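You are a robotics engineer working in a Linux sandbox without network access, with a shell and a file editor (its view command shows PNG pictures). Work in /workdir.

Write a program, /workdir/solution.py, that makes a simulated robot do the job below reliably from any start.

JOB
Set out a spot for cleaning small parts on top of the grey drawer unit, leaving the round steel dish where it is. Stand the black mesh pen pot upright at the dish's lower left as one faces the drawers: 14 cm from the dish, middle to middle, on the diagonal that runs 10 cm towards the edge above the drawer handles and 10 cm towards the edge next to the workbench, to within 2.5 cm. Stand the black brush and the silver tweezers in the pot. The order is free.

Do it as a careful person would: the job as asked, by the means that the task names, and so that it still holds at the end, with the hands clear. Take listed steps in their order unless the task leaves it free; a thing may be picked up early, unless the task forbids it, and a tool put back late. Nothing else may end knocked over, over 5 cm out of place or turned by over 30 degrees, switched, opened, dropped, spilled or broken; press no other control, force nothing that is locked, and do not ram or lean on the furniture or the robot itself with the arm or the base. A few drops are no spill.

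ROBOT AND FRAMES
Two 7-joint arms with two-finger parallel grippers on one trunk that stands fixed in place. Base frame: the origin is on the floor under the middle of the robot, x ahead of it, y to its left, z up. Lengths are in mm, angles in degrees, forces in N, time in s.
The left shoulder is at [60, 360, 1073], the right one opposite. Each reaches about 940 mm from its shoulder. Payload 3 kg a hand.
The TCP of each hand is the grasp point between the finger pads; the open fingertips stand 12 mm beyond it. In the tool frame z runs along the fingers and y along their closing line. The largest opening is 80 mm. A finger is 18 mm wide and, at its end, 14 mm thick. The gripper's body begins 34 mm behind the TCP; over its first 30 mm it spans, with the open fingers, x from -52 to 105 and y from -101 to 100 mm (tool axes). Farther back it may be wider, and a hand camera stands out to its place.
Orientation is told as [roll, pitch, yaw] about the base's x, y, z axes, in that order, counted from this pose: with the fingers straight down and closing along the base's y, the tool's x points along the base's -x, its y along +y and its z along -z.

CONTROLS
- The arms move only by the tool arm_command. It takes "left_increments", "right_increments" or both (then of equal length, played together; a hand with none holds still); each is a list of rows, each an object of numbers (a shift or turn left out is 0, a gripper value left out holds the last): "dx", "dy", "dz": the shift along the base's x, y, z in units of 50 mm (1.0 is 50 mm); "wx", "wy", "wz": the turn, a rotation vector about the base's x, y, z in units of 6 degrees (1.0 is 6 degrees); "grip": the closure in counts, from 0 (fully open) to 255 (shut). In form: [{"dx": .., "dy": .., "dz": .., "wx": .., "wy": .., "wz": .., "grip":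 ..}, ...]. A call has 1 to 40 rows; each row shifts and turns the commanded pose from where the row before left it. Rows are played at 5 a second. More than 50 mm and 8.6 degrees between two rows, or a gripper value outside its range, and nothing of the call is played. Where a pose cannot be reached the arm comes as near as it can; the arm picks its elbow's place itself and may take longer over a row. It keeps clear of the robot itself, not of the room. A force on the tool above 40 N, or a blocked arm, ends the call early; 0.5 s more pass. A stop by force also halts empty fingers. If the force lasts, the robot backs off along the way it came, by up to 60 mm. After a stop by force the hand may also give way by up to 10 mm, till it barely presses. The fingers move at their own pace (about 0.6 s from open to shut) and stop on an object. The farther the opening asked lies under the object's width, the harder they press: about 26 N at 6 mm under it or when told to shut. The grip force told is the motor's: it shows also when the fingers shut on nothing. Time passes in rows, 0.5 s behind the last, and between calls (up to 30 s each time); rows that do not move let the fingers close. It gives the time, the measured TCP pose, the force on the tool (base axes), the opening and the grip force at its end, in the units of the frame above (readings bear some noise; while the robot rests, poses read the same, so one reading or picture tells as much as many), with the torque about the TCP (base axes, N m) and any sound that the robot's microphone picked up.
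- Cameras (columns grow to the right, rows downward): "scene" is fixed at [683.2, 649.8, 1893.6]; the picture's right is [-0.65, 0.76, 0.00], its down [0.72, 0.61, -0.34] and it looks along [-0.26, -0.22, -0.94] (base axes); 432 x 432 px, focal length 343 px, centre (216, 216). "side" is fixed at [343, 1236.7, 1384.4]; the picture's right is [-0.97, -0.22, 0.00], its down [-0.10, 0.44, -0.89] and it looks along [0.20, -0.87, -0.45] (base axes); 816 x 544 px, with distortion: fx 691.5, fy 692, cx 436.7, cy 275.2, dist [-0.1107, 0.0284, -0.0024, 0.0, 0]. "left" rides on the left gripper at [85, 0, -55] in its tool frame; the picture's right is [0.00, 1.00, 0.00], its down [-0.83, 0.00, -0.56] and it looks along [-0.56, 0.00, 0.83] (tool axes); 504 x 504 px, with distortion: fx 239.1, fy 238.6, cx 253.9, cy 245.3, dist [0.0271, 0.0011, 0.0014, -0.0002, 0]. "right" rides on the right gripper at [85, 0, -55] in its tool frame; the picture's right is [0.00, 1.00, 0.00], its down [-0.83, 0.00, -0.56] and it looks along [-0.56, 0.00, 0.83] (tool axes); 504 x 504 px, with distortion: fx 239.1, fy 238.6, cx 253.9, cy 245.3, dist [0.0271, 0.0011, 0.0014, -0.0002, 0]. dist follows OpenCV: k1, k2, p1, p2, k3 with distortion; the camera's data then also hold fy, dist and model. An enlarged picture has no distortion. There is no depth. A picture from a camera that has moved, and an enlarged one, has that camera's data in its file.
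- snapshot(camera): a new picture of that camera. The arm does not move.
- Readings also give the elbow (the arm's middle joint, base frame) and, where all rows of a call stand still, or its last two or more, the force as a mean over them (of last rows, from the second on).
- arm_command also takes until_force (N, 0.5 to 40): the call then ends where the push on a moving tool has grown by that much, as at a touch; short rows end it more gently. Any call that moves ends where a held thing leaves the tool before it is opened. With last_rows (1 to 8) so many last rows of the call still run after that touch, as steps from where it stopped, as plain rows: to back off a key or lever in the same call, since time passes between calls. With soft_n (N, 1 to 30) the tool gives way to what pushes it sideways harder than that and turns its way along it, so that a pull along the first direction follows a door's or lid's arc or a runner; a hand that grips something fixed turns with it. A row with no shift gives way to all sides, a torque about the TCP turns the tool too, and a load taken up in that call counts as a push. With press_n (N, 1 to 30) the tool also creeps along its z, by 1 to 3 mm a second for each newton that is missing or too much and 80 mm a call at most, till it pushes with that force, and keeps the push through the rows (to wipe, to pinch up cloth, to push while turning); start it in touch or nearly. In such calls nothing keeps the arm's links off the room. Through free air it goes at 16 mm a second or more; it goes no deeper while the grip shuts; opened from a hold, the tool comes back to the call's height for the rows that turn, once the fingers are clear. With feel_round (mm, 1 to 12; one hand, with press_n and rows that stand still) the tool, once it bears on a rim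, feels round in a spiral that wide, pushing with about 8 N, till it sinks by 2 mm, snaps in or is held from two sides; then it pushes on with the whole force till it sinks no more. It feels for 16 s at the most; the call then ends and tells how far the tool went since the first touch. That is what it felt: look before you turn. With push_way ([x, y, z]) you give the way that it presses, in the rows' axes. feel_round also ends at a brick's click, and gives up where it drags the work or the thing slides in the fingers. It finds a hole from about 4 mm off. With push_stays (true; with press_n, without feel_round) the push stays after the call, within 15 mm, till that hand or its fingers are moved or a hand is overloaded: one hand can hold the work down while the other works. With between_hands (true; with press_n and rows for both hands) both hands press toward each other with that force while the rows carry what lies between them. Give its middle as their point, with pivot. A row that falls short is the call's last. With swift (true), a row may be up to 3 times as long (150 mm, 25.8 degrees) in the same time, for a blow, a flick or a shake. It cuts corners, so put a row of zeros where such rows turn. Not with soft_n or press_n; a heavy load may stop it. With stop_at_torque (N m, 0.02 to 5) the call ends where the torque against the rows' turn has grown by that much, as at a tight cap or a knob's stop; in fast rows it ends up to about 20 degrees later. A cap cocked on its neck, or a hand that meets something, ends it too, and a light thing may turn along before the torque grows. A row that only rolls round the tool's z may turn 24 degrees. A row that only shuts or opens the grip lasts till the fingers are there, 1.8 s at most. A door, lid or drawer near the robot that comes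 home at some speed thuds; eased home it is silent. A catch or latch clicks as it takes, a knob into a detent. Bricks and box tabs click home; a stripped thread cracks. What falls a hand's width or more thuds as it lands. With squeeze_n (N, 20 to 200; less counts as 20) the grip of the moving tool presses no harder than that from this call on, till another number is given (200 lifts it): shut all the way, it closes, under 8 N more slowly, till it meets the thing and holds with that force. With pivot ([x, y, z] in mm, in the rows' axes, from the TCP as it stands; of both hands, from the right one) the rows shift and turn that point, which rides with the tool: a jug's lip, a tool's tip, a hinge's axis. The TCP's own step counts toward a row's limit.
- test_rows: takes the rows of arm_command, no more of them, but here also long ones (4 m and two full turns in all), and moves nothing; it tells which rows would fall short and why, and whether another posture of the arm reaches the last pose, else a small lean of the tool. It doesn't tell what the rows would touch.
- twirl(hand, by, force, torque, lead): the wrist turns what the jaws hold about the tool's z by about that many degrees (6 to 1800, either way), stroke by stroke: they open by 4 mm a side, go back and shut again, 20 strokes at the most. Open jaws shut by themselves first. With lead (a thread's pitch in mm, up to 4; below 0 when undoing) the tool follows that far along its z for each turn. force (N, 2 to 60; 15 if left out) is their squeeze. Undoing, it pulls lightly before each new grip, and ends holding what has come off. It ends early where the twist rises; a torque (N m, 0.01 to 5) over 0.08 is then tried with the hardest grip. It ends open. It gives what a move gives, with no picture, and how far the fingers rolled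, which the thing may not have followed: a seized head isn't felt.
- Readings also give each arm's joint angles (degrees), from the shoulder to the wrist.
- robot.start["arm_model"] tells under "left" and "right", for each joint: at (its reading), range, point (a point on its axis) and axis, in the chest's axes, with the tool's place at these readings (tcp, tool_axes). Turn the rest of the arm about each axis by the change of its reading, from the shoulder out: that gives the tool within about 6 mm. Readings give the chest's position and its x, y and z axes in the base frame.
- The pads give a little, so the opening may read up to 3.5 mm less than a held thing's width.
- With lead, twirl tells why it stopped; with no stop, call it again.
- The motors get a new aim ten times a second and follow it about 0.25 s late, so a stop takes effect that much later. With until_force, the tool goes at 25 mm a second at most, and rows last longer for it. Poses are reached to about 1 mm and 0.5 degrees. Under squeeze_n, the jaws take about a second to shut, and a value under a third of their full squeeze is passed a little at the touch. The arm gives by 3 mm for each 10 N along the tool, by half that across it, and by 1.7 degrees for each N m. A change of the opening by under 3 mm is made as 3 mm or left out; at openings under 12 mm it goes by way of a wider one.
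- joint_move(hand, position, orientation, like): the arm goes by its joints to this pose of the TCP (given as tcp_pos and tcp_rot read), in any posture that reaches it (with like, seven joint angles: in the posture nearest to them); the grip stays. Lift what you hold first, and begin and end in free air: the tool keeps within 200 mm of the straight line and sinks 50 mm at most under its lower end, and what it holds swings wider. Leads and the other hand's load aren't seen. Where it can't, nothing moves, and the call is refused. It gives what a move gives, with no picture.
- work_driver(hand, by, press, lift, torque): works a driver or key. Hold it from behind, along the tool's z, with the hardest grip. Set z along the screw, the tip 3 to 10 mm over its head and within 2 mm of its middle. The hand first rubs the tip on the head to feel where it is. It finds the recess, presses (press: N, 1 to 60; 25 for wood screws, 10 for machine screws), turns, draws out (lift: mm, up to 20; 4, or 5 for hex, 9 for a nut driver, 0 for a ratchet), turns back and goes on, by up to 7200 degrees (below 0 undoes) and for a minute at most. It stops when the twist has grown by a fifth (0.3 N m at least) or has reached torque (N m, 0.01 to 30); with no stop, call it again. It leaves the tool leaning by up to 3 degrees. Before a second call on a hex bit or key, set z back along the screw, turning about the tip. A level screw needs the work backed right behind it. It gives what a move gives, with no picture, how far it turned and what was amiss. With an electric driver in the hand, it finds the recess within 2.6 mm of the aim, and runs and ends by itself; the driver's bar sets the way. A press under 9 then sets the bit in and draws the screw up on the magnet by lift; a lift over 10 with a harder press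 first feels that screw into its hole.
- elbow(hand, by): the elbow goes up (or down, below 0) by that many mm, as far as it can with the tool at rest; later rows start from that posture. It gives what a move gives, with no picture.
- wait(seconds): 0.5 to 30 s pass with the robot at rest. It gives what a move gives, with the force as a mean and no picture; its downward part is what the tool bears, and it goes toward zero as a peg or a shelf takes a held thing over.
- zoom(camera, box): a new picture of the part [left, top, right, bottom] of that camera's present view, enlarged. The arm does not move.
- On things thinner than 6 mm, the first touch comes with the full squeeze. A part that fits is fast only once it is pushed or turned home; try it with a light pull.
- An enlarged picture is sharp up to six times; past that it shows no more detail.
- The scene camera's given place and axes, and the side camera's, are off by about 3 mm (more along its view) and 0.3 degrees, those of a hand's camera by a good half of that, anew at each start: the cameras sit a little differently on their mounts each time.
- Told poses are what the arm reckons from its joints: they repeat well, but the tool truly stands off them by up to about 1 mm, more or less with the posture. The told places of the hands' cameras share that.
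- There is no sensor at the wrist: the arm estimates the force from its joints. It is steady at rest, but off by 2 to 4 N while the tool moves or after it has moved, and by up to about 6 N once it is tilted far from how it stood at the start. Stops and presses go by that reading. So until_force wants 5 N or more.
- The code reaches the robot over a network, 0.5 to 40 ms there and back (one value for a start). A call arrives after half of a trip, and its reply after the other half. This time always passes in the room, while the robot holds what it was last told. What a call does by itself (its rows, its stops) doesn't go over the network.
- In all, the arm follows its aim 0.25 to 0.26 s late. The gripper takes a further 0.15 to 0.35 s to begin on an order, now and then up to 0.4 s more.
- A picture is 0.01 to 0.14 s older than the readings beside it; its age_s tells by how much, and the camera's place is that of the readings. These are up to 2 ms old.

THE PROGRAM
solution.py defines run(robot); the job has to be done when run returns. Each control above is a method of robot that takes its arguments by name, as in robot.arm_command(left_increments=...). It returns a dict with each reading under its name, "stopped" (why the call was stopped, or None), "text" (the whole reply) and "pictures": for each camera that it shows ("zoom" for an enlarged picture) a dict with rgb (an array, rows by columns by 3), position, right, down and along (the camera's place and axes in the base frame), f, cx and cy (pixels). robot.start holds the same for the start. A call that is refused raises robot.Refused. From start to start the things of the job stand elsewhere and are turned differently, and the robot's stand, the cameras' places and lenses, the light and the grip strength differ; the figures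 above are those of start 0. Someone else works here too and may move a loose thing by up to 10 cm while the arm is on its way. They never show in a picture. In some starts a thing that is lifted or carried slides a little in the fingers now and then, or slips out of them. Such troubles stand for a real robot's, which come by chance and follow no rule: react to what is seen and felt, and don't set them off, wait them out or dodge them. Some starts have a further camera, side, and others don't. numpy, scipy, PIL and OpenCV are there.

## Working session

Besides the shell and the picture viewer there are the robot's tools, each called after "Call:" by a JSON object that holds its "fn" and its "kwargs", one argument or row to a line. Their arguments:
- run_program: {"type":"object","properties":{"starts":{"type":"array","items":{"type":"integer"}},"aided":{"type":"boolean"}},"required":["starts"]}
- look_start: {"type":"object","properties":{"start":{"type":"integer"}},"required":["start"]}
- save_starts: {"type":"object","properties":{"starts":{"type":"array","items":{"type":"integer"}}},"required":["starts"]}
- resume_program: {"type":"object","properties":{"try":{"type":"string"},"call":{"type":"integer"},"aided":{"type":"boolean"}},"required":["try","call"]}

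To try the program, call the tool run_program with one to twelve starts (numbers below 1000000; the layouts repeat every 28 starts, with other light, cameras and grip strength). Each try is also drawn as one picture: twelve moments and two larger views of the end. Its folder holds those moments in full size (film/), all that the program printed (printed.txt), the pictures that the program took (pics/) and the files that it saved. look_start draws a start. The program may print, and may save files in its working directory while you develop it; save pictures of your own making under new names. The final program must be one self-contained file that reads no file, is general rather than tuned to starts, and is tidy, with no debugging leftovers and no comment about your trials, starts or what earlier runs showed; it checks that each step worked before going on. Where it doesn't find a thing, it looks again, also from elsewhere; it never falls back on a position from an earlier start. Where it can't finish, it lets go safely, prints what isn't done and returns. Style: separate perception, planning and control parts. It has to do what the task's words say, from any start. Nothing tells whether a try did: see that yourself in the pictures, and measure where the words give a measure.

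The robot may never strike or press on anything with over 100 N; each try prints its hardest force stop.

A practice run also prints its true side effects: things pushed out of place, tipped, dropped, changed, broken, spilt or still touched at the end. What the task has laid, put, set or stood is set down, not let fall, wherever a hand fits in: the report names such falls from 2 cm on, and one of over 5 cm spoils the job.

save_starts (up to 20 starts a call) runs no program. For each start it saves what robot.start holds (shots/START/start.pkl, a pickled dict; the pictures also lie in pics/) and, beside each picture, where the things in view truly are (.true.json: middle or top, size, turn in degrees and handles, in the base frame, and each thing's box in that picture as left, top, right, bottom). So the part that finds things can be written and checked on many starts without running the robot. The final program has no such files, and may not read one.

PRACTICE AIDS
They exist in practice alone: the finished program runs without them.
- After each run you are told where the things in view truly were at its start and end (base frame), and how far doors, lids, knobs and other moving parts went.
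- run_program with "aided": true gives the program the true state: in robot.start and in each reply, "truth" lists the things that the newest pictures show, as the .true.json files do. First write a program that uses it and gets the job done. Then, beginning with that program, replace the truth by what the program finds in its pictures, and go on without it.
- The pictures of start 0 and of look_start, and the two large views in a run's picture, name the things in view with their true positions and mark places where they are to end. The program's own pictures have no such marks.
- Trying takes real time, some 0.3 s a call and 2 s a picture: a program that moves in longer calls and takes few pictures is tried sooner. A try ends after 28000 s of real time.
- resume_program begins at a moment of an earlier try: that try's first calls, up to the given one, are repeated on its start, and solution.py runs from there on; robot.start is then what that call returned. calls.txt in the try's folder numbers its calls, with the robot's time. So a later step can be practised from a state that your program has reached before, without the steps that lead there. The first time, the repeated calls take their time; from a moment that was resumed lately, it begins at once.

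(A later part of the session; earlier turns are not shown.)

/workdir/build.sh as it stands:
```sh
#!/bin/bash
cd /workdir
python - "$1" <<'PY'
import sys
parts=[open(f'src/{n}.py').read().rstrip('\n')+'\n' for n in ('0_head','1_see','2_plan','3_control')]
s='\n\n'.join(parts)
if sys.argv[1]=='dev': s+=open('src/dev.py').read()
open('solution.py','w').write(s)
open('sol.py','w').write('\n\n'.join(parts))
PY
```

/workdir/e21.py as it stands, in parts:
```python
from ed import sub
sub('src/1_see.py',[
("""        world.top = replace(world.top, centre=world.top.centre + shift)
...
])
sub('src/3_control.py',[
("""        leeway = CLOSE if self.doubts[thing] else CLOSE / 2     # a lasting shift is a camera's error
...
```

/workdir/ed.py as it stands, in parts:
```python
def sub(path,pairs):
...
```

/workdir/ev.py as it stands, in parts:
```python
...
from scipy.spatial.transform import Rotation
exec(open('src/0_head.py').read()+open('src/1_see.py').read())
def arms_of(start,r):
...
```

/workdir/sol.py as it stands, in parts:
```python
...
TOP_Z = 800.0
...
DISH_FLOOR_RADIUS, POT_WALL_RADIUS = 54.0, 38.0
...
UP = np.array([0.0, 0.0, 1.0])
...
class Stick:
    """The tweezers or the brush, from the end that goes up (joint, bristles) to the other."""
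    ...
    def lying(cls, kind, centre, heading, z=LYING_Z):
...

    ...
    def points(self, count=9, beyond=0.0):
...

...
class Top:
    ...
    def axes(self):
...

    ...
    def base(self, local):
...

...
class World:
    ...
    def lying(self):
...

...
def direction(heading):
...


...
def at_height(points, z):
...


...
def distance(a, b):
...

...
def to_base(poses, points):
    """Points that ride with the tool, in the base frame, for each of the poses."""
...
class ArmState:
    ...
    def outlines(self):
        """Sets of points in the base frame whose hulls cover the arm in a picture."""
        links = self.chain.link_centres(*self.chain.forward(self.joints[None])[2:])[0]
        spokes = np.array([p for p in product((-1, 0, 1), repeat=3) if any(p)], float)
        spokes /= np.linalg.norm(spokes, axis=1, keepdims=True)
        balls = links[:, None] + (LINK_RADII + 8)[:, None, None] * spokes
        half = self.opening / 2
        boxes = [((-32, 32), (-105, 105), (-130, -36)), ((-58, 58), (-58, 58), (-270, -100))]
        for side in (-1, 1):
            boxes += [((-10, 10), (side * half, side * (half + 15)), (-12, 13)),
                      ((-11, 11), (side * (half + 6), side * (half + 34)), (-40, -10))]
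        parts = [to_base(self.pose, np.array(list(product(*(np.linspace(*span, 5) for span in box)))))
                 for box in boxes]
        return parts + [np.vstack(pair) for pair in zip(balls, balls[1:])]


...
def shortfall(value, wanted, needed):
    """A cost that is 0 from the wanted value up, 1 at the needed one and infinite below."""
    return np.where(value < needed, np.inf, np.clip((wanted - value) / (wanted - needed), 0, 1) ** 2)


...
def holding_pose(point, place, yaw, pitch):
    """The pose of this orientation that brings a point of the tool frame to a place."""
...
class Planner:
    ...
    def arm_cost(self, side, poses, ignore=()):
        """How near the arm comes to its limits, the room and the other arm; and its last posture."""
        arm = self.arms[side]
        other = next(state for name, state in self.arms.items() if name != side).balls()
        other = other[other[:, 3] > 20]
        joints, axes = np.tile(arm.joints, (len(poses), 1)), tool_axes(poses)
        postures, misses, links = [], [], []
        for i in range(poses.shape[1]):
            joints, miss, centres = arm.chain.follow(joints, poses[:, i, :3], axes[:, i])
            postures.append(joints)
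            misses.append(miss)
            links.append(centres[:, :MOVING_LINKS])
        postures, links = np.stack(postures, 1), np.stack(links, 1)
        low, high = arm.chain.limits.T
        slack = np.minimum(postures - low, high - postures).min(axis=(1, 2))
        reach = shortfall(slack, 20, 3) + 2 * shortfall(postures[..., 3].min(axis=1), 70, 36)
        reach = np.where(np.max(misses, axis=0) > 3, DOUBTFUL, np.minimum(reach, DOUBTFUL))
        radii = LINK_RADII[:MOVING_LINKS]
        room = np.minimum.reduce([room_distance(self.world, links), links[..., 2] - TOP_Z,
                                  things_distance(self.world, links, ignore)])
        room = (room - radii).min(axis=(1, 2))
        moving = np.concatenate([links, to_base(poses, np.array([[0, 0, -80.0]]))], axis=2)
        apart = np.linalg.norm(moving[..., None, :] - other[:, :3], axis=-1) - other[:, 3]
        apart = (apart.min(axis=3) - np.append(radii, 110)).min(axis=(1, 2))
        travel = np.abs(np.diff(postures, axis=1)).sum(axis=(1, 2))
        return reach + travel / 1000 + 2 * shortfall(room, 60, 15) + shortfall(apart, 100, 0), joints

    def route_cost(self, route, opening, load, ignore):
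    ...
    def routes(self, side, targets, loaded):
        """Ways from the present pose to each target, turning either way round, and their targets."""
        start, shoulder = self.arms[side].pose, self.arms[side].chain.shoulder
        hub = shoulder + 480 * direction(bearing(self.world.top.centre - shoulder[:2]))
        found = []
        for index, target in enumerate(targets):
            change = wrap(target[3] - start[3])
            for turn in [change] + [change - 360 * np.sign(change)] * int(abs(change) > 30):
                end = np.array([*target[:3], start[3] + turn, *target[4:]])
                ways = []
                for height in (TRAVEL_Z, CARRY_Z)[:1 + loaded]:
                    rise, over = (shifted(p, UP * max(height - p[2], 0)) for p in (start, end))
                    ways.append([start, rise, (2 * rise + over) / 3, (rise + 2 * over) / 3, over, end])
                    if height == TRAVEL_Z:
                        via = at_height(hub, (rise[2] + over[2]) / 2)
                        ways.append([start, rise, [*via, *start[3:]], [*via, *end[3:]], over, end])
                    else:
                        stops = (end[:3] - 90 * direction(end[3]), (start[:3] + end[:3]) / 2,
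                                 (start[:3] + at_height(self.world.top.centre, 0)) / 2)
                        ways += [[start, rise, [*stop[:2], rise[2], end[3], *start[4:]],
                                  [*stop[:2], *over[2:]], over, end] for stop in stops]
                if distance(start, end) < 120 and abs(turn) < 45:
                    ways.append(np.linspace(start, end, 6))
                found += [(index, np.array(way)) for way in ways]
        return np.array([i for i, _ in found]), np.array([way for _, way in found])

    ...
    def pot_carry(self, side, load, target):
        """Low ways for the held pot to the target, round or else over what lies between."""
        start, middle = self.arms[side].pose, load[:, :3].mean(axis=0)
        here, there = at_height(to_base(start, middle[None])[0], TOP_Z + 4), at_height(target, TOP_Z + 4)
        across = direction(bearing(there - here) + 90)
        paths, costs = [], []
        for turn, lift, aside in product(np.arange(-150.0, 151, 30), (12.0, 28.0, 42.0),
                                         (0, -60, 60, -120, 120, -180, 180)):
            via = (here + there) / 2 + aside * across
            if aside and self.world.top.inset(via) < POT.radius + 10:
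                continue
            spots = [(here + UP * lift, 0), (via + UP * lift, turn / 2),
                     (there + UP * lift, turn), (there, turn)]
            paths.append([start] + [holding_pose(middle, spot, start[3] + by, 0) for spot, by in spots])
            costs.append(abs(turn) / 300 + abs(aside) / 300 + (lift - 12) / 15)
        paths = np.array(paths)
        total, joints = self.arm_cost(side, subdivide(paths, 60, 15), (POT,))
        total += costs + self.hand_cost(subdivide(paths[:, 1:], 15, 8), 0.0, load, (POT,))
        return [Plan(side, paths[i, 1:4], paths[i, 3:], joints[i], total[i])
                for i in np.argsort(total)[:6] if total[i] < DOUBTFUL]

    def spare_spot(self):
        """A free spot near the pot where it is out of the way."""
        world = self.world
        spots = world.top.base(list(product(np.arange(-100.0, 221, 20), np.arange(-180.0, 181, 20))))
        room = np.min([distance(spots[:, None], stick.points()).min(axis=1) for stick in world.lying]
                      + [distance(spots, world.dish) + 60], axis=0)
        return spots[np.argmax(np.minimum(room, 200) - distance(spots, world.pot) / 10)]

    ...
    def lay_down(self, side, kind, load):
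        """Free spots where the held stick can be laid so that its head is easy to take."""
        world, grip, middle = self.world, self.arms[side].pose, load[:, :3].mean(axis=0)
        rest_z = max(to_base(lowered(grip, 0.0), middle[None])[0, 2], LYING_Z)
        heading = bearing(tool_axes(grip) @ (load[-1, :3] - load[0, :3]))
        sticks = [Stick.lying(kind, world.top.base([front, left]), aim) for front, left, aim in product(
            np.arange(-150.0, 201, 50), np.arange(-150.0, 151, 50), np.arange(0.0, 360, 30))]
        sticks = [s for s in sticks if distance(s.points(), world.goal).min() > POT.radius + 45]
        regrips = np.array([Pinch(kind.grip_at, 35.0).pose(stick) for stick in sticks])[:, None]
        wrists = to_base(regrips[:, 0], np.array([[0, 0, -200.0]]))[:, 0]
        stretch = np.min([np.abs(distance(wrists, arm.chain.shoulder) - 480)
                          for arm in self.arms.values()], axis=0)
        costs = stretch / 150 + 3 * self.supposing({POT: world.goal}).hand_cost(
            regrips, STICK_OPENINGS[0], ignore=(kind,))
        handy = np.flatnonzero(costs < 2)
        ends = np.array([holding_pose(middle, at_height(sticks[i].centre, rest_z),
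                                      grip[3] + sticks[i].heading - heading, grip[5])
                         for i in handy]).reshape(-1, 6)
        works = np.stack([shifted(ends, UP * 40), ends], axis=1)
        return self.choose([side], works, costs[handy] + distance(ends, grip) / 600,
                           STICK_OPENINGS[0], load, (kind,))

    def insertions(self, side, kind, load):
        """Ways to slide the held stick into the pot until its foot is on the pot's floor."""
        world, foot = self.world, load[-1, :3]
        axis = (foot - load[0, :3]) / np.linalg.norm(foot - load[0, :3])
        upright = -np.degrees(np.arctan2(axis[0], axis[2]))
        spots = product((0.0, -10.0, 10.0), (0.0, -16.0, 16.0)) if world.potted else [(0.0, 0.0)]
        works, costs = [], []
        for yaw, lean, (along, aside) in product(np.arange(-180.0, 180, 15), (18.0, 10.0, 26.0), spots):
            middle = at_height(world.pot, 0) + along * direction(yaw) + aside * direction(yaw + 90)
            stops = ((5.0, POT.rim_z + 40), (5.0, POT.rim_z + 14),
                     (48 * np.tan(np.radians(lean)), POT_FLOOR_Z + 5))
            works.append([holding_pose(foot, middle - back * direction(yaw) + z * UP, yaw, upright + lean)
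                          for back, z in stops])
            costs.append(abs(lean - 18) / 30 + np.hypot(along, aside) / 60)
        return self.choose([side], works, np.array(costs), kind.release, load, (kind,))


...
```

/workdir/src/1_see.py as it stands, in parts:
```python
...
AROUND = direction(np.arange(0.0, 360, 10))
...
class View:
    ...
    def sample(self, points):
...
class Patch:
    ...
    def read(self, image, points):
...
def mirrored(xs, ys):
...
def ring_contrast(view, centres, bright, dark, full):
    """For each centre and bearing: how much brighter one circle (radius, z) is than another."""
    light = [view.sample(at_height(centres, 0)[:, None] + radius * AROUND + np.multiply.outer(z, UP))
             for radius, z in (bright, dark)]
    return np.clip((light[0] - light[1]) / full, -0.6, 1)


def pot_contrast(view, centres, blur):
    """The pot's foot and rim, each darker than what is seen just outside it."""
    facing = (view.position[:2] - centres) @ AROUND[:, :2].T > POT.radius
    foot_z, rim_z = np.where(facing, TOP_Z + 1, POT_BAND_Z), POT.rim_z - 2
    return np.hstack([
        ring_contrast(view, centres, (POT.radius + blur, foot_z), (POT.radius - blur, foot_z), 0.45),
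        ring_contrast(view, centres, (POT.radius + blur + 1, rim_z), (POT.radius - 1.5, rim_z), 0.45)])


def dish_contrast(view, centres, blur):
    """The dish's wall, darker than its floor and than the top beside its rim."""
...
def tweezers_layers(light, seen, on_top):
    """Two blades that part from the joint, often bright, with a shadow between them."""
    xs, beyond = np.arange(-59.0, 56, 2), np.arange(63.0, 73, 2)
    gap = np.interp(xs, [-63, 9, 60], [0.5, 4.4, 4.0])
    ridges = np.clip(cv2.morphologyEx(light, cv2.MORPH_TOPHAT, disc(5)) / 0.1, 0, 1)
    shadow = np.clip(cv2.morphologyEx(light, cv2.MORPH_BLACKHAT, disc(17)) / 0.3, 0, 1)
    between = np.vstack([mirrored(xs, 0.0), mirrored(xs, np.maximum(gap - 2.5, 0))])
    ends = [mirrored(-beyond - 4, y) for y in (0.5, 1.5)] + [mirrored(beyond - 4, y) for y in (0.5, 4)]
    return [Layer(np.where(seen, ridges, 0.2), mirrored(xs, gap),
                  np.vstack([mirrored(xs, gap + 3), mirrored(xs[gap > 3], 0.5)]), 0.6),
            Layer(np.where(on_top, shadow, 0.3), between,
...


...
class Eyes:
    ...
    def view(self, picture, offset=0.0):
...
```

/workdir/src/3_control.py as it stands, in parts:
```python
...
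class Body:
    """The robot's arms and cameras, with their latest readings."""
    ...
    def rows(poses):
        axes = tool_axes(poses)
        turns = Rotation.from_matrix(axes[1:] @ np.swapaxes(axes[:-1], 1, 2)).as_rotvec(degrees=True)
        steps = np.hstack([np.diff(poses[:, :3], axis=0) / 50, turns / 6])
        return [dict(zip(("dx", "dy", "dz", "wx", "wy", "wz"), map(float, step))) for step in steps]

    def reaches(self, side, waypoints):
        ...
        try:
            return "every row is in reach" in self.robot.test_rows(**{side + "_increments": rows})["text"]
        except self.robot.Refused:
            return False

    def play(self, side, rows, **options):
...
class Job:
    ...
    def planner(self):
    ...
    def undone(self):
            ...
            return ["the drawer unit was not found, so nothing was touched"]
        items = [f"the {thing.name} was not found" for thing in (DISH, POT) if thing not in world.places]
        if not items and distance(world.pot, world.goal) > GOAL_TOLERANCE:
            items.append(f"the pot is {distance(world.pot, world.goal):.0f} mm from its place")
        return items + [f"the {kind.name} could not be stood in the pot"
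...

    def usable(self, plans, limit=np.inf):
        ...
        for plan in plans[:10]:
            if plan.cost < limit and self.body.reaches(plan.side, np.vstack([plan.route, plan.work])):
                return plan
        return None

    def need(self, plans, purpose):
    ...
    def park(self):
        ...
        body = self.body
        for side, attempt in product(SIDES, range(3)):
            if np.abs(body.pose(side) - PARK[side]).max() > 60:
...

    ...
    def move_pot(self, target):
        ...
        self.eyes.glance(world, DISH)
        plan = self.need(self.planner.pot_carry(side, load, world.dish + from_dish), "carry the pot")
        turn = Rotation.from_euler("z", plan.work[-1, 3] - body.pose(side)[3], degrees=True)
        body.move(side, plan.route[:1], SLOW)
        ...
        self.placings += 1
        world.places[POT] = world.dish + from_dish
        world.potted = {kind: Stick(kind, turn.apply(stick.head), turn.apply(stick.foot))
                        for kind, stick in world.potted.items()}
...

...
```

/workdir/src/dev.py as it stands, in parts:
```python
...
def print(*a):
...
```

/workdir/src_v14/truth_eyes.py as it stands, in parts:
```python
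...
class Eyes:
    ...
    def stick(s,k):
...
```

```bash
cd /workdir && cat > e22.py <<'E'
from ed import sub
sub('src/0_head.py',[
("""        parts = [to_base(self.pose, np.array(list(product(*(np.linspace(*span, 5) for span in box)))))
                 for box in boxes]
""","""        lattices = [product(*(np.linspace(*span, 5) for span in box)) for box in boxes]
        parts = [to_base(self.pose, np.array(list(lattice))) for lattice in lattices]
""")])
sub('src/1_see.py',[
("""    light = [view.sample(at_height(centres, 0)[:, None] + radius * AROUND + np.multiply.outer(z, UP))
""","""    axes = at_height(centres, 0)[:, None]
    light = [view.sample(axes + radius * AROUND + np.multiply.outer(z, UP))
"""),
("""    return np.hstack([
        ring_contrast(view, centres, (POT.radius + blur, foot_z), (POT.radius - blur, foot_z), 0.45),
        ring_contrast(view, centres, (POT.radius + blur + 1, rim_z), (POT.radius - 1.5, rim_z), 0.45)])
""","""    foot = (POT.radius + blur, foot_z), (POT.radius - blur, foot_z)
    rim = (POT.radius + blur + 1, rim_z), (POT.radius - 1.5, rim_z)
    return np.hstack([ring_contrast(view, centres, *edge, 0.45) for edge in (foot, rim)])
"""),
("""    return np.hstack([
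        ring_contrast(view, centres, (DISH_FLOOR_RADIUS - blur, TOP_Z + 2),
                      (DISH_FLOOR_RADIUS + blur, TOP_Z + 4), 0.3),
        ring_contrast(view, centres, (DISH.radius + blur, DISH.rim_z),
                      (DISH.radius - blur, DISH.rim_z), 0.3)])
""","""    floor = (DISH_FLOOR_RADIUS - blur, TOP_Z + 2), (DISH_FLOOR_RADIUS + blur, TOP_Z + 4)
    rim = (DISH.radius + blur, DISH.rim_z), (DISH.radius - blur, DISH.rim_z)
    return np.hstack([ring_contrast(view, centres, *edge, 0.3) for edge in (floor, rim)])
"""),
("""    ends = [mirrored(-beyond - 4, y) for y in (0.5, 1.5)] + [mirrored(beyond - 4, y) for y in (0.5, 4)]
""","""    ends = [mirrored(-beyond - 4, y) for y in (0.5, 1.5)]
    ends += [mirrored(beyond - 4, y) for y in (0.5, 4)]
"""),
])
sub('src/2_plan.py',[
("""    return np.where(value < needed, np.inf, np.clip((wanted - value) / (wanted - needed), 0, 1) ** 2)
""","""    share = np.clip((wanted - value) / (wanted - needed), 0, 1)
    return np.where(value < needed, np.inf, share ** 2)
"""),
("""How near the arm comes to its limits, the room and the other arm; and its last posture.""",
 """How near the arm comes to its limits, the room and the other arm; its last posture."""),
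("""        return reach + travel / 1000 + 2 * shortfall(room, 60, 15) + shortfall(apart, 100, 0), joints
""","""        closeness = 2 * shortfall(room, 60, 15) + shortfall(apart, 100, 0)
        return reach + travel / 1000 + closeness, joints
"""),
("""Ways from the present pose to each target, turning either way round, and their targets.""",
 """Ways from the present pose to the targets, turning either way round, with indices."""),
("""                    ways.append([start, rise, (2 * rise + over) / 3, (rise + 2 * over) / 3, over, end])
""","""                    ways.append([start, *np.linspace(rise, over, 4), end])
"""),
("""        here, there = at_height(to_base(start, middle[None])[0], TOP_Z + 4), at_height(target, TOP_Z + 4)
""","""        here = at_height(to_base(start, middle[None])[0], TOP_Z + 4)
        there = at_height(target, TOP_Z + 4)
"""),
("""            paths.append([start] + [holding_pose(middle, spot, start[3] + by, 0) for spot, by in spots])
""","""            paths.append([start] + [holding_pose(middle, spot, start[3] + by, 0)
                                    for spot, by in spots])
"""),
("""        spots = world.top.base(list(product(np.arange(-100.0, 221, 20), np.arange(-180.0, 181, 20))))
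        room = np.min([distance(spots[:, None], stick.points()).min(axis=1) for stick in world.lying]
                      + [distance(spots, world.dish) + 60], axis=0)
""","""        spots = world.top.base(list(product(range(-100, 221, 20), range(-180, 181, 20))))
        gaps = [distance(spots[:, None], stick.points()).min(axis=1) for stick in world.lying]
        room = np.min(gaps + [distance(spots, world.dish) + 60], axis=0)
"""),
("""        sticks = [Stick.lying(kind, world.top.base([front, left]), aim) for front, left, aim in product(
            np.arange(-150.0, 201, 50), np.arange(-150.0, 151, 50), np.arange(0.0, 360, 30))]
""","""        spots = world.top.base(list(product(range(-150, 201, 50), range(-150, 151, 50))))
        sticks = [Stick.lying(kind, spot, aim) for spot, aim in product(spots, range(0, 360, 30))]
"""),
("""        for yaw, lean, (along, aside) in product(np.arange(-180.0, 180, 15), (18.0, 10.0, 26.0), spots):
""","""        for yaw, lean, (along, aside) in product(range(-180, 180, 15), (18.0, 10.0, 26.0), spots):
"""),
("""            works.append([holding_pose(foot, middle - back * direction(yaw) + z * UP, yaw, upright + lean)
                          for back, z in stops])
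""","""            track = [middle - back * direction(yaw) + z * UP for back, z in stops]
            works.append([holding_pose(foot, point, yaw, upright + lean) for point in track])
"""),
])
sub('src/3_control.py',[
("""        turns = Rotation.from_matrix(axes[1:] @ np.swapaxes(axes[:-1], 1, 2)).as_rotvec(degrees=True)
        steps = np.hstack([np.diff(poses[:, :3], axis=0) / 50, turns / 6])
""","""        turns = Rotation.from_matrix(axes[1:] @ np.swapaxes(axes[:-1], 1, 2))
        steps = np.hstack([np.diff(poses[:, :3], axis=0) / 50, turns.as_rotvec(degrees=True) / 6])
"""),
("""            return "every row is in reach" in self.robot.test_rows(**{side + "_increments": rows})["text"]
        except self.robot.Refused:
            return False
""","""            reply = self.robot.test_rows(**{side + "_increments": rows})
        except self.robot.Refused:
            return False
        return "every row is in reach" in reply["text"]
"""),
("""        items = [f"the {thing.name} was not found" for thing in (DISH, POT) if thing not in world.places]
""","""        items = [f"the {thing.name} was not found"
                 for thing in (DISH, POT) if thing not in world.places]
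"""),
("""            if plan.cost < limit and self.body.reaches(plan.side, np.vstack([plan.route, plan.work])):
""","""            waypoints = np.vstack([plan.route, plan.work])
            if plan.cost < limit and self.body.reaches(plan.side, waypoints):
"""),
("""        plan = self.need(self.planner.pot_carry(side, load, world.dish + from_dish), "carry the pot")
""","""        target = world.dish + from_dish
        plan = self.need(self.planner.pot_carry(side, load, target), "carry the pot")
"""),
("""        world.places[POT] = world.dish + from_dish
""","""        world.places[POT] = target
"""),
])
E
python e22.py && ./build.sh dev && awk 'length>100{print FILENAME": "FNR": "length}' sol.py; cat > unused.py <<'E'
import ast,collections,re
s=open('sol.py').read(); t=ast.parse(s)
names=collections.Counter(re.findall(r'[A-Za-z_]\w*',s))
for n in ast.walk(t):
    if isinstance(n,(ast.FunctionDef,ast.ClassDef)) and names[n.name]<2: print('unused def',n.name)
    if isinstance(n,ast.Name) and isinstance(n.ctx,ast.Store) and names[n.id]<2: print('unused name',n.id)
    if isinstance(n,ast.alias) and names[n.asname or n.name]<2: print('unused import',n.name)
    if isinstance(n,ast.FunctionDef):
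        st={x.id for x in ast.walk(n) if isinstance(x,ast.Name) and isinstance(x.ctx,ast.Store)}|{a.arg for a in n.args.args}
        ld={x.id for x in ast.walk(n) if isinstance(x,ast.Name) and isinstance(x.ctx,ast.Load)}
        if st-ld-{'self','_','cls'}: print(n.name,st-ld-{'self','_'})
E
python unused.py
cat > src/miscal.py <<'E'

# dev only: an extra error of the scene camera's told place
_ERR={0:(-14,-14),1:(20,5),2:(-5,21)}
_run2=run
def run(robot):
    k=int(abs(robot.start['pictures']['scene']['position'][0])*10)%3
    e=np.array([*_ERR[k],0.]); print('extra error',e)
    def bad(p): p=dict(p); p['position']=np.array(p['position'])+e; return p
    robot.start['pictures']['scene']=bad(robot.start['pictures']['scene'])
    s,z=Body.snapshot,Body.zoom
    Body.snapshot=lambda b,c: bad(s(b,c)) if c=='scene' else s(b,c)
    Body.zoom=lambda b,c,x: bad(z(b,c,x))
    _run2(robot)
E
```

```text
unused def __add__
park {'attempt'}
unused name attempt
```

Call:
{"fn": "run_program", "kwargs": {
  "starts": [90]
}}

```text
start 90: the program ran to its end; ended at 147 s after 119 calls; force stops 0; side effects: none; picture: runs/020_start90/film.png
truly, at the start (base frame, mm): pen pot middle [492.0, -112.0, 849.0], turned 75.0 degrees; top of the drawer unit top [693.0, -141.0, 800.0], turned 135.0 degrees; antistatic brush middle [836.0, -316.0, 809.0], turned -98.0 degrees; tweezers middle [592.0, 143.0, 803.0], turned -10.0 degrees; extractor key middle [728.0, 321.0, 828.0], slid to -0.0 (shut 0.0, open 2.0); extractor fan middle [795.0, 337.0, 896.0], turned to -0.0 degrees (shut 0.0, open 360.0); steel parts dish middle [692.0, -187.0, 815.0], turned 135.0 degrees; fume extractor middle [792.0, 339.0, 890.0], turned -135.0 degrees
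truly, at the end (base frame, mm): pen pot middle [693.0, -50.0, 849.0], turned 79.0 degrees; top of the drawer unit top [693.0, -141.0, 800.0], turned 135.0 degrees; antistatic brush middle [694.0, -58.0, 863.0], turned 1.0 degrees; tweezers middle [707.0, -50.0, 859.0], turned 178.0 degrees; sponge middle [530.0, 530.0, 816.0]
truly, parts that move: extractor key slides from 0 (shut) to 2 (open) mm: -0 at the start, -0 to -0 on the way, -0 at the end; extractor fan turns from 0 (shut) to 360 (open) degrees: -0 at the start, -0 to -0 on the way, -0 at the end; top drawer slides from 0 (shut) to 475 (open) mm: 0 at the start, 0 to 0 on the way, 0 at the end; second drawer slides from 0 (shut) to 475 (open) mm: 0 at the start, 0 to 0 on the way, 0 at the end; third drawer slides from 0 (shut) to 475 (open) mm: 0 at the start, 0 to 0 on the way, 0 at the end
```

```bash
cd /workdir && sed -i 's/for side, attempt in product(SIDES, range(3)):/for side, _ in product(SIDES, range(3)):/' src/3_control.py && ./build.sh dev && cat src/miscal.py >> solution.py && tail -15 solution.py
```

```text
        _pk.dump(dict(start={k:v for k,v in robot.start.items() if k!='pictures'},recs=_RECS,states=_STATES),open('recs.pkl','wb'))
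_wrap('find_on_dish',lambda *a:f'{a[2].name} on dish:')

# dev only: an extra error of the scene camera's told place
_ERR={0:(-14,-14),1:(20,5),2:(-5,21)}
_run2=run
def run(robot):
    k=int(abs(robot.start['pictures']['scene']['position'][0])*10)%3
    e=np.array([*_ERR[k],0.]); print('extra error',e)
    def bad(p): p=dict(p); p['position']=np.array(p['position'])+e; return p
    robot.start['pictures']['scene']=bad(robot.start['pictures']['scene'])
    s,z=Body.snapshot,Body.zoom
    Body.snapshot=lambda b,c: bad(s(b,c)) if c=='scene' else s(b,c)
    Body.zoom=lambda b,c,x: bad(z(b,c,x))
    _run2(robot)
```

Call:
{"fn": "run_program", "kwargs": {
  "starts": [90,91,85,84]
}}

```text
start 90: the program ran to its end; ended at 546 s after 385 calls; force stops 0; side effects: none; picture: runs/021_start90/film.png
truly, at the start (base frame, mm): pen pot middle [492.0, -112.0, 849.0], turned 75.0 degrees; top of the drawer unit top [693.0, -141.0, 800.0], turned 135.0 degrees; antistatic brush middle [836.0, -316.0, 809.0], turned -98.0 degrees; tweezers middle [592.0, 143.0, 803.0], turned -10.0 degrees; extractor key middle [728.0, 321.0, 828.0], slid to -0.0 (shut 0.0, open 2.0); extractor fan middle [795.0, 337.0, 896.0], turned to -0.0 degrees (shut 0.0, open 360.0); steel parts dish middle [692.0, -187.0, 815.0], turned 135.0 degrees; fume extractor middle [792.0, 339.0, 890.0], turned -135.0 degrees
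truly, at the end (base frame, mm): pen pot middle [697.0, -50.0, 849.0], turned 75.0 degrees; top of the drawer unit top [693.0, -141.0, 800.0], turned 135.0 degrees; antistatic brush middle [695.0, -49.0, 862.0], turned 38.0 degrees; tweezers middle [709.0, -48.0, 859.0], turned 178.0 degrees; sponge middle [530.0, 530.0, 816.0]; alcohol pad tin middle [612.0, 470.0, 809.0], turned -135.0 degrees
truly, parts that move: extractor key slides from 0 (shut) to 2 (open) mm: -0 at the start, -0 to -0 on the way, -0 at the end; extractor fan turns from 0 (shut) to 360 (open) degrees: -0 at the start, -0 to -0 on the way, -0 at the end; top drawer slides from 0 (shut) to 475 (open) mm: 0 at the start, 0 to 0 on the way, 0 at the end; second drawer slides from 0 (shut) to 475 (open) mm: 0 at the start, 0 to 0 on the way, 0 at the end; third drawer slides from 0 (shut) to 475 (open) mm: 0 at the start, 0 to 0 on the way, 0 at the end
extra error [20.  5.  0.]
Setback: the tweezers is no longer where it was
Setback: the tweezers is no longer where it was
Setback: the tweezers is no longer where it was
Setback: the tweezers is not in the fingers
Setback: the tweezers is no longer where it was
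Setback: the tweezers is no longer where it was
Setback: the tweezers is no longer where it was
Setback: the tweezers is not in the fingers
Setback: the tweezers is no longer where it was
Setback: the tweezers is no longer where it was
Setback: the tweezers is no longer where it was
Setback: the tweezers is not in the fingers
Setback: the tweezers is no longer where it was
Setback: the tweezers is no longer where it was
Setback: the tweezers is no longer where it was
Setback: the tweezers is not in the fingers
Setback: the tweezers is no longer where it was
Setback: the tweezers is no longer where it was
Setback: the tweezers is no longer where it was
Setback: the tweezers is not in the fingers
Setback: the tweezers is no longer where it was
Setback: the tweezers is no longer where it was
Setback: the tweezers is no longer where it was
Setback: the tweezers is not in the fingers
Setback: the tweezers is no longer where it was
Setback: the tweezers is no longer where it was
Setback: the tweezers is no longer where it was
Setback: the tweezers is not in the fingers
Not done: the tweezers could not be stood in the pot

start 91: the program ran to its end; ended at 598 s after 426 calls; force stops 0; side effects: none; picture: runs/021_start91/film.png
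truly, at the start (base frame, mm): pen pot middle [409.0, -105.0, 849.0], turned -124.0 degrees; top of the drawer unit top [622.0, -141.0, 800.0], turned 135.0 degrees; antistatic brush middle [653.0, 68.0, 809.0], turned -130.0 degrees; tweezers middle [457.0, 51.0, 803.0], turned 63.0 degrees; extractor fan middle [724.0, 337.0, 896.0], turned to -0.0 degrees (shut 0.0, open 360.0); fume extractor middle [721.0, 339.0, 890.0], turned -135.0 degrees; extractor key middle [658.0, 321.0, 828.0], slid to -0.0 (shut 0.0, open 2.0); steel parts dish middle [551.0, -200.0, 815.0], turned 135.0 degrees
truly, at the end (base frame, mm): pen pot middle [549.0, -59.0, 849.0], turned -119.0 degrees; top of the drawer unit top [622.0, -141.0, 800.0], turned 135.0 degrees; antistatic brush middle [549.0, -62.0, 861.0], turned 140.0 degrees; tweezers middle [534.0, -59.0, 860.0], turned 10.0 degrees; sponge middle [460.0, 530.0, 816.0]; alcohol pad tin middle [541.0, 470.0, 809.0], turned -135.0 degrees
truly, parts that move: extractor fan turns from 0 (shut) to 360 (open) degrees: -0 at the start, -0 to -0 on the way, -0 at the end; extractor key slides from 0 (shut) to 2 (open) mm: -0 at the start, -0 to -0 on the way, -0 at the end; top drawer slides from 0 (shut) to 475 (open) mm: 0 at the start, 0 to 0 on the way, 0 at the end; second drawer slides from 0 (shut) to 475 (open) mm: 0 at the start, 0 to 0 on the way, 0 at the end; third drawer slides from 0 (shut) to 475 (open) mm: 0 at the start, 0 to 0 on the way, 0 at the end
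extra error [-5. 21.  0.]
Setback: the pot is no longer where it was
Setback: the tweezers is no longer where it was
Setback: the tweezers is no longer where it was
Setback: the tweezers is no longer where it was
Setback: the tweezers is not in the fingers
Setback: the tweezers is no longer where it was
Setback: the tweezers is no longer where it was
Setback: the tweezers is no longer where it was
Setback: the tweezers is not in the fingers
Setback: the tweezers is no longer where it was
Setback: the tweezers is no longer where it was
Setback: the tweezers is no longer where it was
Setback: the tweezers is not in the fingers
Setback: the tweezers is no longer where it was
Setback: the tweezers is no longer where it was
Setback: the tweezers is no longer where it was
Setback: the tweezers is not in the fingers
Setback: the tweezers is no longer where it was
Setback: the tweezers is no longer where it was
Setback: the tweezers is no longer where it was
Setback: the tweezers is not in the fingers
Setback: the tweezers is no longer where it was
Setback: the tweezers is no longer where it was
Setback: the tweezers is no longer where it was
Setback: the tweezers is not in the fingers
Setback: the tweezers is no longer where it was
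Setback: the tweezers is no longer where it was
Not done: the tweezers could not be stood in the pot

start 85: the program ran to its end; ended at 495 s after 350 calls; force stops 0; side effects: none; picture: runs/021_start85/film.png
truly, at the start (base frame, mm): pen pot middle [540.0, 28.0, 849.0], turned 24.0 degrees; top of the drawer unit top [728.0, -106.0, 800.0], turned 135.0 degrees; antistatic brush middle [878.0, 19.0, 809.0], turned 154.0 degrees; tweezers middle [501.0, -192.0, 803.0], turned -45.0 degrees; extractor fan middle [830.0, 372.0, 896.0], turned to -0.0 degrees (shut 0.0, open 360.0); fume extractor middle [827.0, 375.0, 890.0], turned -135.0 degrees; extractor key middle [764.0, 356.0, 828.0], slid to -0.0 (shut 0.0, open 2.0); steel parts dish middle [684.0, -86.0, 815.0], turned 135.0 degrees; alcohol pad tin middle [647.0, 506.0, 809.0], turned -135.0 degrees
truly, at the end (base frame, mm): pen pot middle [540.0, 28.0, 849.0], turned 24.0 degrees; top of the drawer unit top [728.0, -106.0, 800.0], turned 135.0 degrees; antistatic brush middle [878.0, 19.0, 809.0], turned 154.0 degrees; tweezers middle [501.0, -192.0, 803.0], turned -45.0 degrees; sponge middle [566.0, 566.0, 816.0]
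truly, parts that move: extractor fan turns from 0 (shut) to 360 (open) degrees: -0 at the start, -0 to -0 on the way, -0 at the end; extractor key slides from 0 (shut) to 2 (open) mm: -0 at the start, -0 to -0 on the way, -0 at the end; top drawer slides from 0 (shut) to 475 (open) mm: 0 at the start, 0 to 0 on the way, 0 at the end; second drawer slides from 0 (shut) to 475 (open) mm: 0 at the start, 0 to 0 on the way, 0 at the end; third drawer slides from 0 (shut) to 475 (open) mm: 0 at the start, 0 to 0 on the way, 0 at the end
extra error [-14. -14.   0.]
Setback: the tweezers is no longer where it was
Setback: the tweezers is no longer where it was
Setback: the tweezers is no longer where it was
Setback: the tweezers is not in the fingers
Setback: the tweezers is no longer where it was
Setback: the tweezers is no longer where it was
Setback: the tweezers is no longer where it was
Setback: the tweezers is not in the fingers
Setback: the tweezers is no longer where it was
Setback: the tweezers is no longer where it was
Setback: the tweezers is no longer where it was
Setback: the tweezers is not in the fingers
Setback: the tweezers is no longer where it was
Setback: the tweezers is no longer where it was
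Setback: the tweezers is no longer where it was
Setback: the tweezers is not in the fingers
Setback: the tweezers is no longer where it was
Setback: the tweezers is no longer where it was
Setback: the tweezers is no longer where it was
Setback: the tweezers is not in the fingers
Setback: the tweezers is no longer where it was
Setback: the tweezers is no longer where it was
Setback: the tweezers is no longer where it was
Setback: the tweezers is not in the fingers
Setback: the tweezers is no longer where it was
Setback: the tweezers is no longer where it was
Setback: the tweezers is no longer where it was
Setback: the tweezers is not in the fingers
Setback: the tweezers is no longer where it was
Setback: the tweezers is no longer where it was
Setback: the tweezers is no longer where it was
Setback: the tweezers is not in the fingers
Not done: the pot is 148 mm from its place
Not done: the tweezers could not be stood in the pot
Not done: the brush could not be stood in the pot

start 84: the program ran to its end; ended at 151 s after 127 calls; force stops 0; side effects: none; picture: runs/021_start84/film.png
truly, at the start (base frame, mm): pen pot middle [346.0, 257.0, 849.0], turned 73.0 degrees; top of the drawer unit top [540.0, 440.0, 800.0], turned 180.0 degrees; antistatic brush middle [625.0, 664.0, 809.0], turned -28.0 degrees; tweezers middle [375.0, 520.0, 803.0], turned 117.0 degrees; extractor fan middle [274.0, 850.0, 896.0], turned to -0.0 degrees (shut 0.0, open 360.0); fume extractor middle [270.0, 850.0, 890.0], turned -90.0 degrees; extractor key middle [238.0, 792.0, 828.0], slid to -0.0 (shut 0.0, open 2.0)
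truly, at the end (base frame, mm): pen pot middle [429.0, 378.0, 849.0], turned 74.0 degrees; top of the drawer unit top [540.0, 440.0, 800.0], turned 180.0 degrees; antistatic brush middle [421.0, 380.0, 862.0], turned -103.0 degrees; tweezers middle [428.0, 368.0, 858.0], turned 73.0 degrees; steel parts dish middle [525.0, 277.0, 815.0], turned 180.0 degrees
truly, parts that move: extractor fan turns from 0 (shut) to 360 (open) degrees: -0 at the start, -0 to -0 on the way, -0 at the end; extractor key slides from 0 (shut) to 2 (open) mm: -0 at the start, -0 to -0 on the way, -0 at the end; top drawer slides from 0 (shut) to 475 (open) mm: 0 at the start, 0 to 0 on the way, 0 at the end; second drawer slides from 0 (shut) to 475 (open) mm: 0 at the start, 0 to 0 on the way, 0 at the end; third drawer slides from 0 (shut) to 475 (open) mm: 0 at the start, 0 to 0 on the way, 0 at the end
extra error [20.  5.  0.]
Setback: the pot is no longer where it was
```

```bash
cd /workdir && for s in 90 91 85; do echo "== $s"; grep -n -E "top:|tweezers near|STEP|Setback|mouth" runs/021_start$s/log.txt | grep -v survey | head -32 | cut -c1-140; done
```

```text
== 90
2:   top: c=[692.7, -137.8] h=135.1 s=0.71
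10:   top: c=[693.9, -139.5] h=135.1 s=0.73
35:   tweezers near [552.0, 2.0] r135: c=[607.8, 134.4] h=-9.4 s=0.89
37:   tweezers near [608.0, 134.0] r30: c=[608.2, 134.3] h=-9.5 s=0.83
40: STEP move_pot [[707.0, -57.0]]
67:   mouth change 1521
71:   tweezers near [596.0, 142.0] r30: c=[595.6, 142.3] h=-9.5 s=0.78
73: STEP stand_in_pot ['tweezers', '']
76:   tweezers near [596.0, 142.0] r30: c=[592.6, 143.7] h=-9.8 s=0.77
79:   tweezers near [593.0, 144.0] r30: c=[592.9, 144.5] h=-9.6 s=0.76
82:   tweezers near [593.0, 144.0] r30: c=[592.7, 144.2] h=-9.5 s=0.68
100:   mouth change 342
104:   tweezers near [552.0, 2.0] r135: c=[484.4, 74.1] h=44.7 s=0.57
106:   tweezers near [484.0, 74.0] r30: c=[486.9, 76.6] h=44.1 s=0.57
108: STEP stand_in_pot ['tweezers', '']
111:   tweezers near [487.0, 77.0] r30: c=[487.6, 75.2] h=43.4 s=0.37
112:Setback: the tweezers is no longer where it was
120:   mouth change 0
124:   tweezers near [487.0, 77.0] r30: c=[487.3, 77.1] h=44.0 s=0.58
126: STEP stand_in_pot ['tweezers', '']
129:   tweezers near [487.0, 77.0] r30: c=[486.7, 74.5] h=43.7 s=0.36
130:Setback: the tweezers is no longer where it was
138:   mouth change 0
142:   tweezers near [487.0, 77.0] r30: c=[487.1, 76.9] h=44.2 s=0.59
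144: STEP stand_in_pot ['tweezers', '']
147:   tweezers near [487.0, 77.0] r30: c=[486.3, 73.6] h=43.7 s=0.36
148:Setback: the tweezers is no longer where it was
156:   mouth change 0
160:   tweezers near [487.0, 77.0] r30: c=[487.9, 77.7] h=43.9 s=0.58
162: STEP stand_in_pot ['tweezers', '']
165:   tweezers near [488.0, 78.0] r30: c=[476.9, 65.5] h=-135.5 s=0.33
169:Setback: the tweezers is not in the fingers
== 91
2:   top: c=[606.4, -117.0] h=134.8 s=0.70
10:   top: c=[608.4, -119.2] h=134.8 s=0.73
23:   tweezers near [468.0, 23.0] r135: c=[444.6, 81.0] h=63.2 s=0.69
25:   tweezers near [445.0, 81.0] r30: c=[443.7, 79.8] h=63.0 s=0.73
26: STEP move_pot [[537.0, -34.0]]
31:Setback: the pot is no longer where it was
41:   mouth change 0
45:   tweezers near [444.0, 80.0] r30: c=[443.8, 79.9] h=63.0 s=0.74
46: STEP move_pot [[537.0, -34.0]]
73:   mouth change 2004
77:   tweezers near [456.0, 53.0] r30: c=[455.0, 52.0] h=62.9 s=0.73
80: STEP lay_handier ['tweezers', '']
83:   tweezers near [455.0, 52.0] r30: c=[456.2, 49.0] h=62.6 s=0.89
86:   tweezers near [456.0, 49.0] r30: c=[455.7, 48.1] h=62.5 s=0.88
89:   tweezers near [456.0, 48.0] r30: c=[454.9, 46.9] h=62.6 s=0.87
104:   mouth change 0
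108:   tweezers near [574.0, 128.0] r30: c=[577.1, 128.7] h=-0.9 s=0.81
110: STEP stand_in_pot ['tweezers', '']
113:   tweezers near [577.0, 129.0] r30: c=[578.1, 126.6] h=-1.2 s=0.89
116:   tweezers near [578.0, 127.0] r30: c=[577.1, 126.9] h=-1.1 s=0.89
119:   tweezers near [577.0, 127.0] r30: c=[578.1, 126.9] h=-1.2 s=0.89
137:   mouth change 222
141:   tweezers near [468.0, 23.0] r135: c=[428.5, 88.9] h=45.0 s=0.51
143:   tweezers near [429.0, 89.0] r30: c=[394.2, 54.8] h=44.9 s=0.52
145: STEP stand_in_pot ['tweezers', '']
148:   tweezers near [394.0, 55.0] r30: c=[409.0, 78.0] h=-134.7 s=0.53
149:Setback: the tweezers is no longer where it was
157:   mouth change 0
161:   tweezers near [409.0, 78.0] r30: c=[381.9, 41.8] h=44.9 s=0.52
163:   tweezers near [382.0, 42.0] r30: c=[353.0, 12.2] h=45.4 s=0.53
165: STEP stand_in_pot ['tweezers', '']
168:   tweezers near [353.0, 12.0] r30: c=[378.2, 42.2] h=45.2 s=0.51
== 85
2:   top: c=[723.2, -108.4] h=136.9 s=0.61
10:   top: c=[728.7, -105.1] h=135.3 s=0.55
29:   tweezers near [587.0, 36.0] r135: c=[508.9, 98.7] h=-135.7 s=0.27
30:   tweezers near [710.0, 160.0] r135: c=[838.6, 124.9] h=134.7 s=0.55
32:   tweezers near [839.0, 125.0] r30: c=[839.8, 123.6] h=134.7 s=0.58
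34: STEP lay_handier ['tweezers', '']
37:   tweezers near [840.0, 124.0] r30: c=[873.3, 118.0] h=135.8 s=0.21
38:Setback: the tweezers is no longer where it was
46:   mouth change 0
50:   tweezers near [840.0, 124.0] r30: c=[871.1, 92.1] h=135.0 s=0.58
52:   tweezers near [871.0, 92.0] r30: c=[870.8, 92.4] h=134.6 s=0.58
54: STEP lay_handier ['tweezers', '']
57:   tweezers near [871.0, 92.0] r30: c=[905.3, 85.9] h=133.8 s=0.21
58:Setback: the tweezers is no longer where it was
66:   mouth change 0
70:   tweezers near [871.0, 92.0] r30: c=[867.0, 96.2] h=134.7 s=0.58
72: STEP lay_handier ['tweezers', '']
75:   tweezers near [867.0, 96.0] r30: c=[900.6, 90.6] h=133.9 s=0.21
76:Setback: the tweezers is no longer where it was
84:   mouth change 0
88:   tweezers near [867.0, 96.0] r30: c=[872.1, 91.1] h=134.7 s=0.59
90: STEP lay_handier ['tweezers', '']
93:   tweezers near [872.0, 91.0] r30: c=[905.6, 85.7] h=133.8 s=0.21
97:Setback: the tweezers is not in the fingers
107:   mouth change 0
111:   tweezers near [872.0, 91.0] r30: c=[869.7, 93.6] h=134.7 s=0.58
113: STEP lay_handier ['tweezers', '']
116:   tweezers near [870.0, 94.0] r30: c=[906.3, 85.9] h=134.8 s=0.21
117:Setback: the tweezers is no longer where it was
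125:   mouth change 0
129:   tweezers near [870.0, 94.0] r30: c=[856.8, 106.4] h=134.7 s=0.58
131:   tweezers near [857.0, 106.0] r30: c=[872.3, 90.9] h=134.6 s=0.58
```

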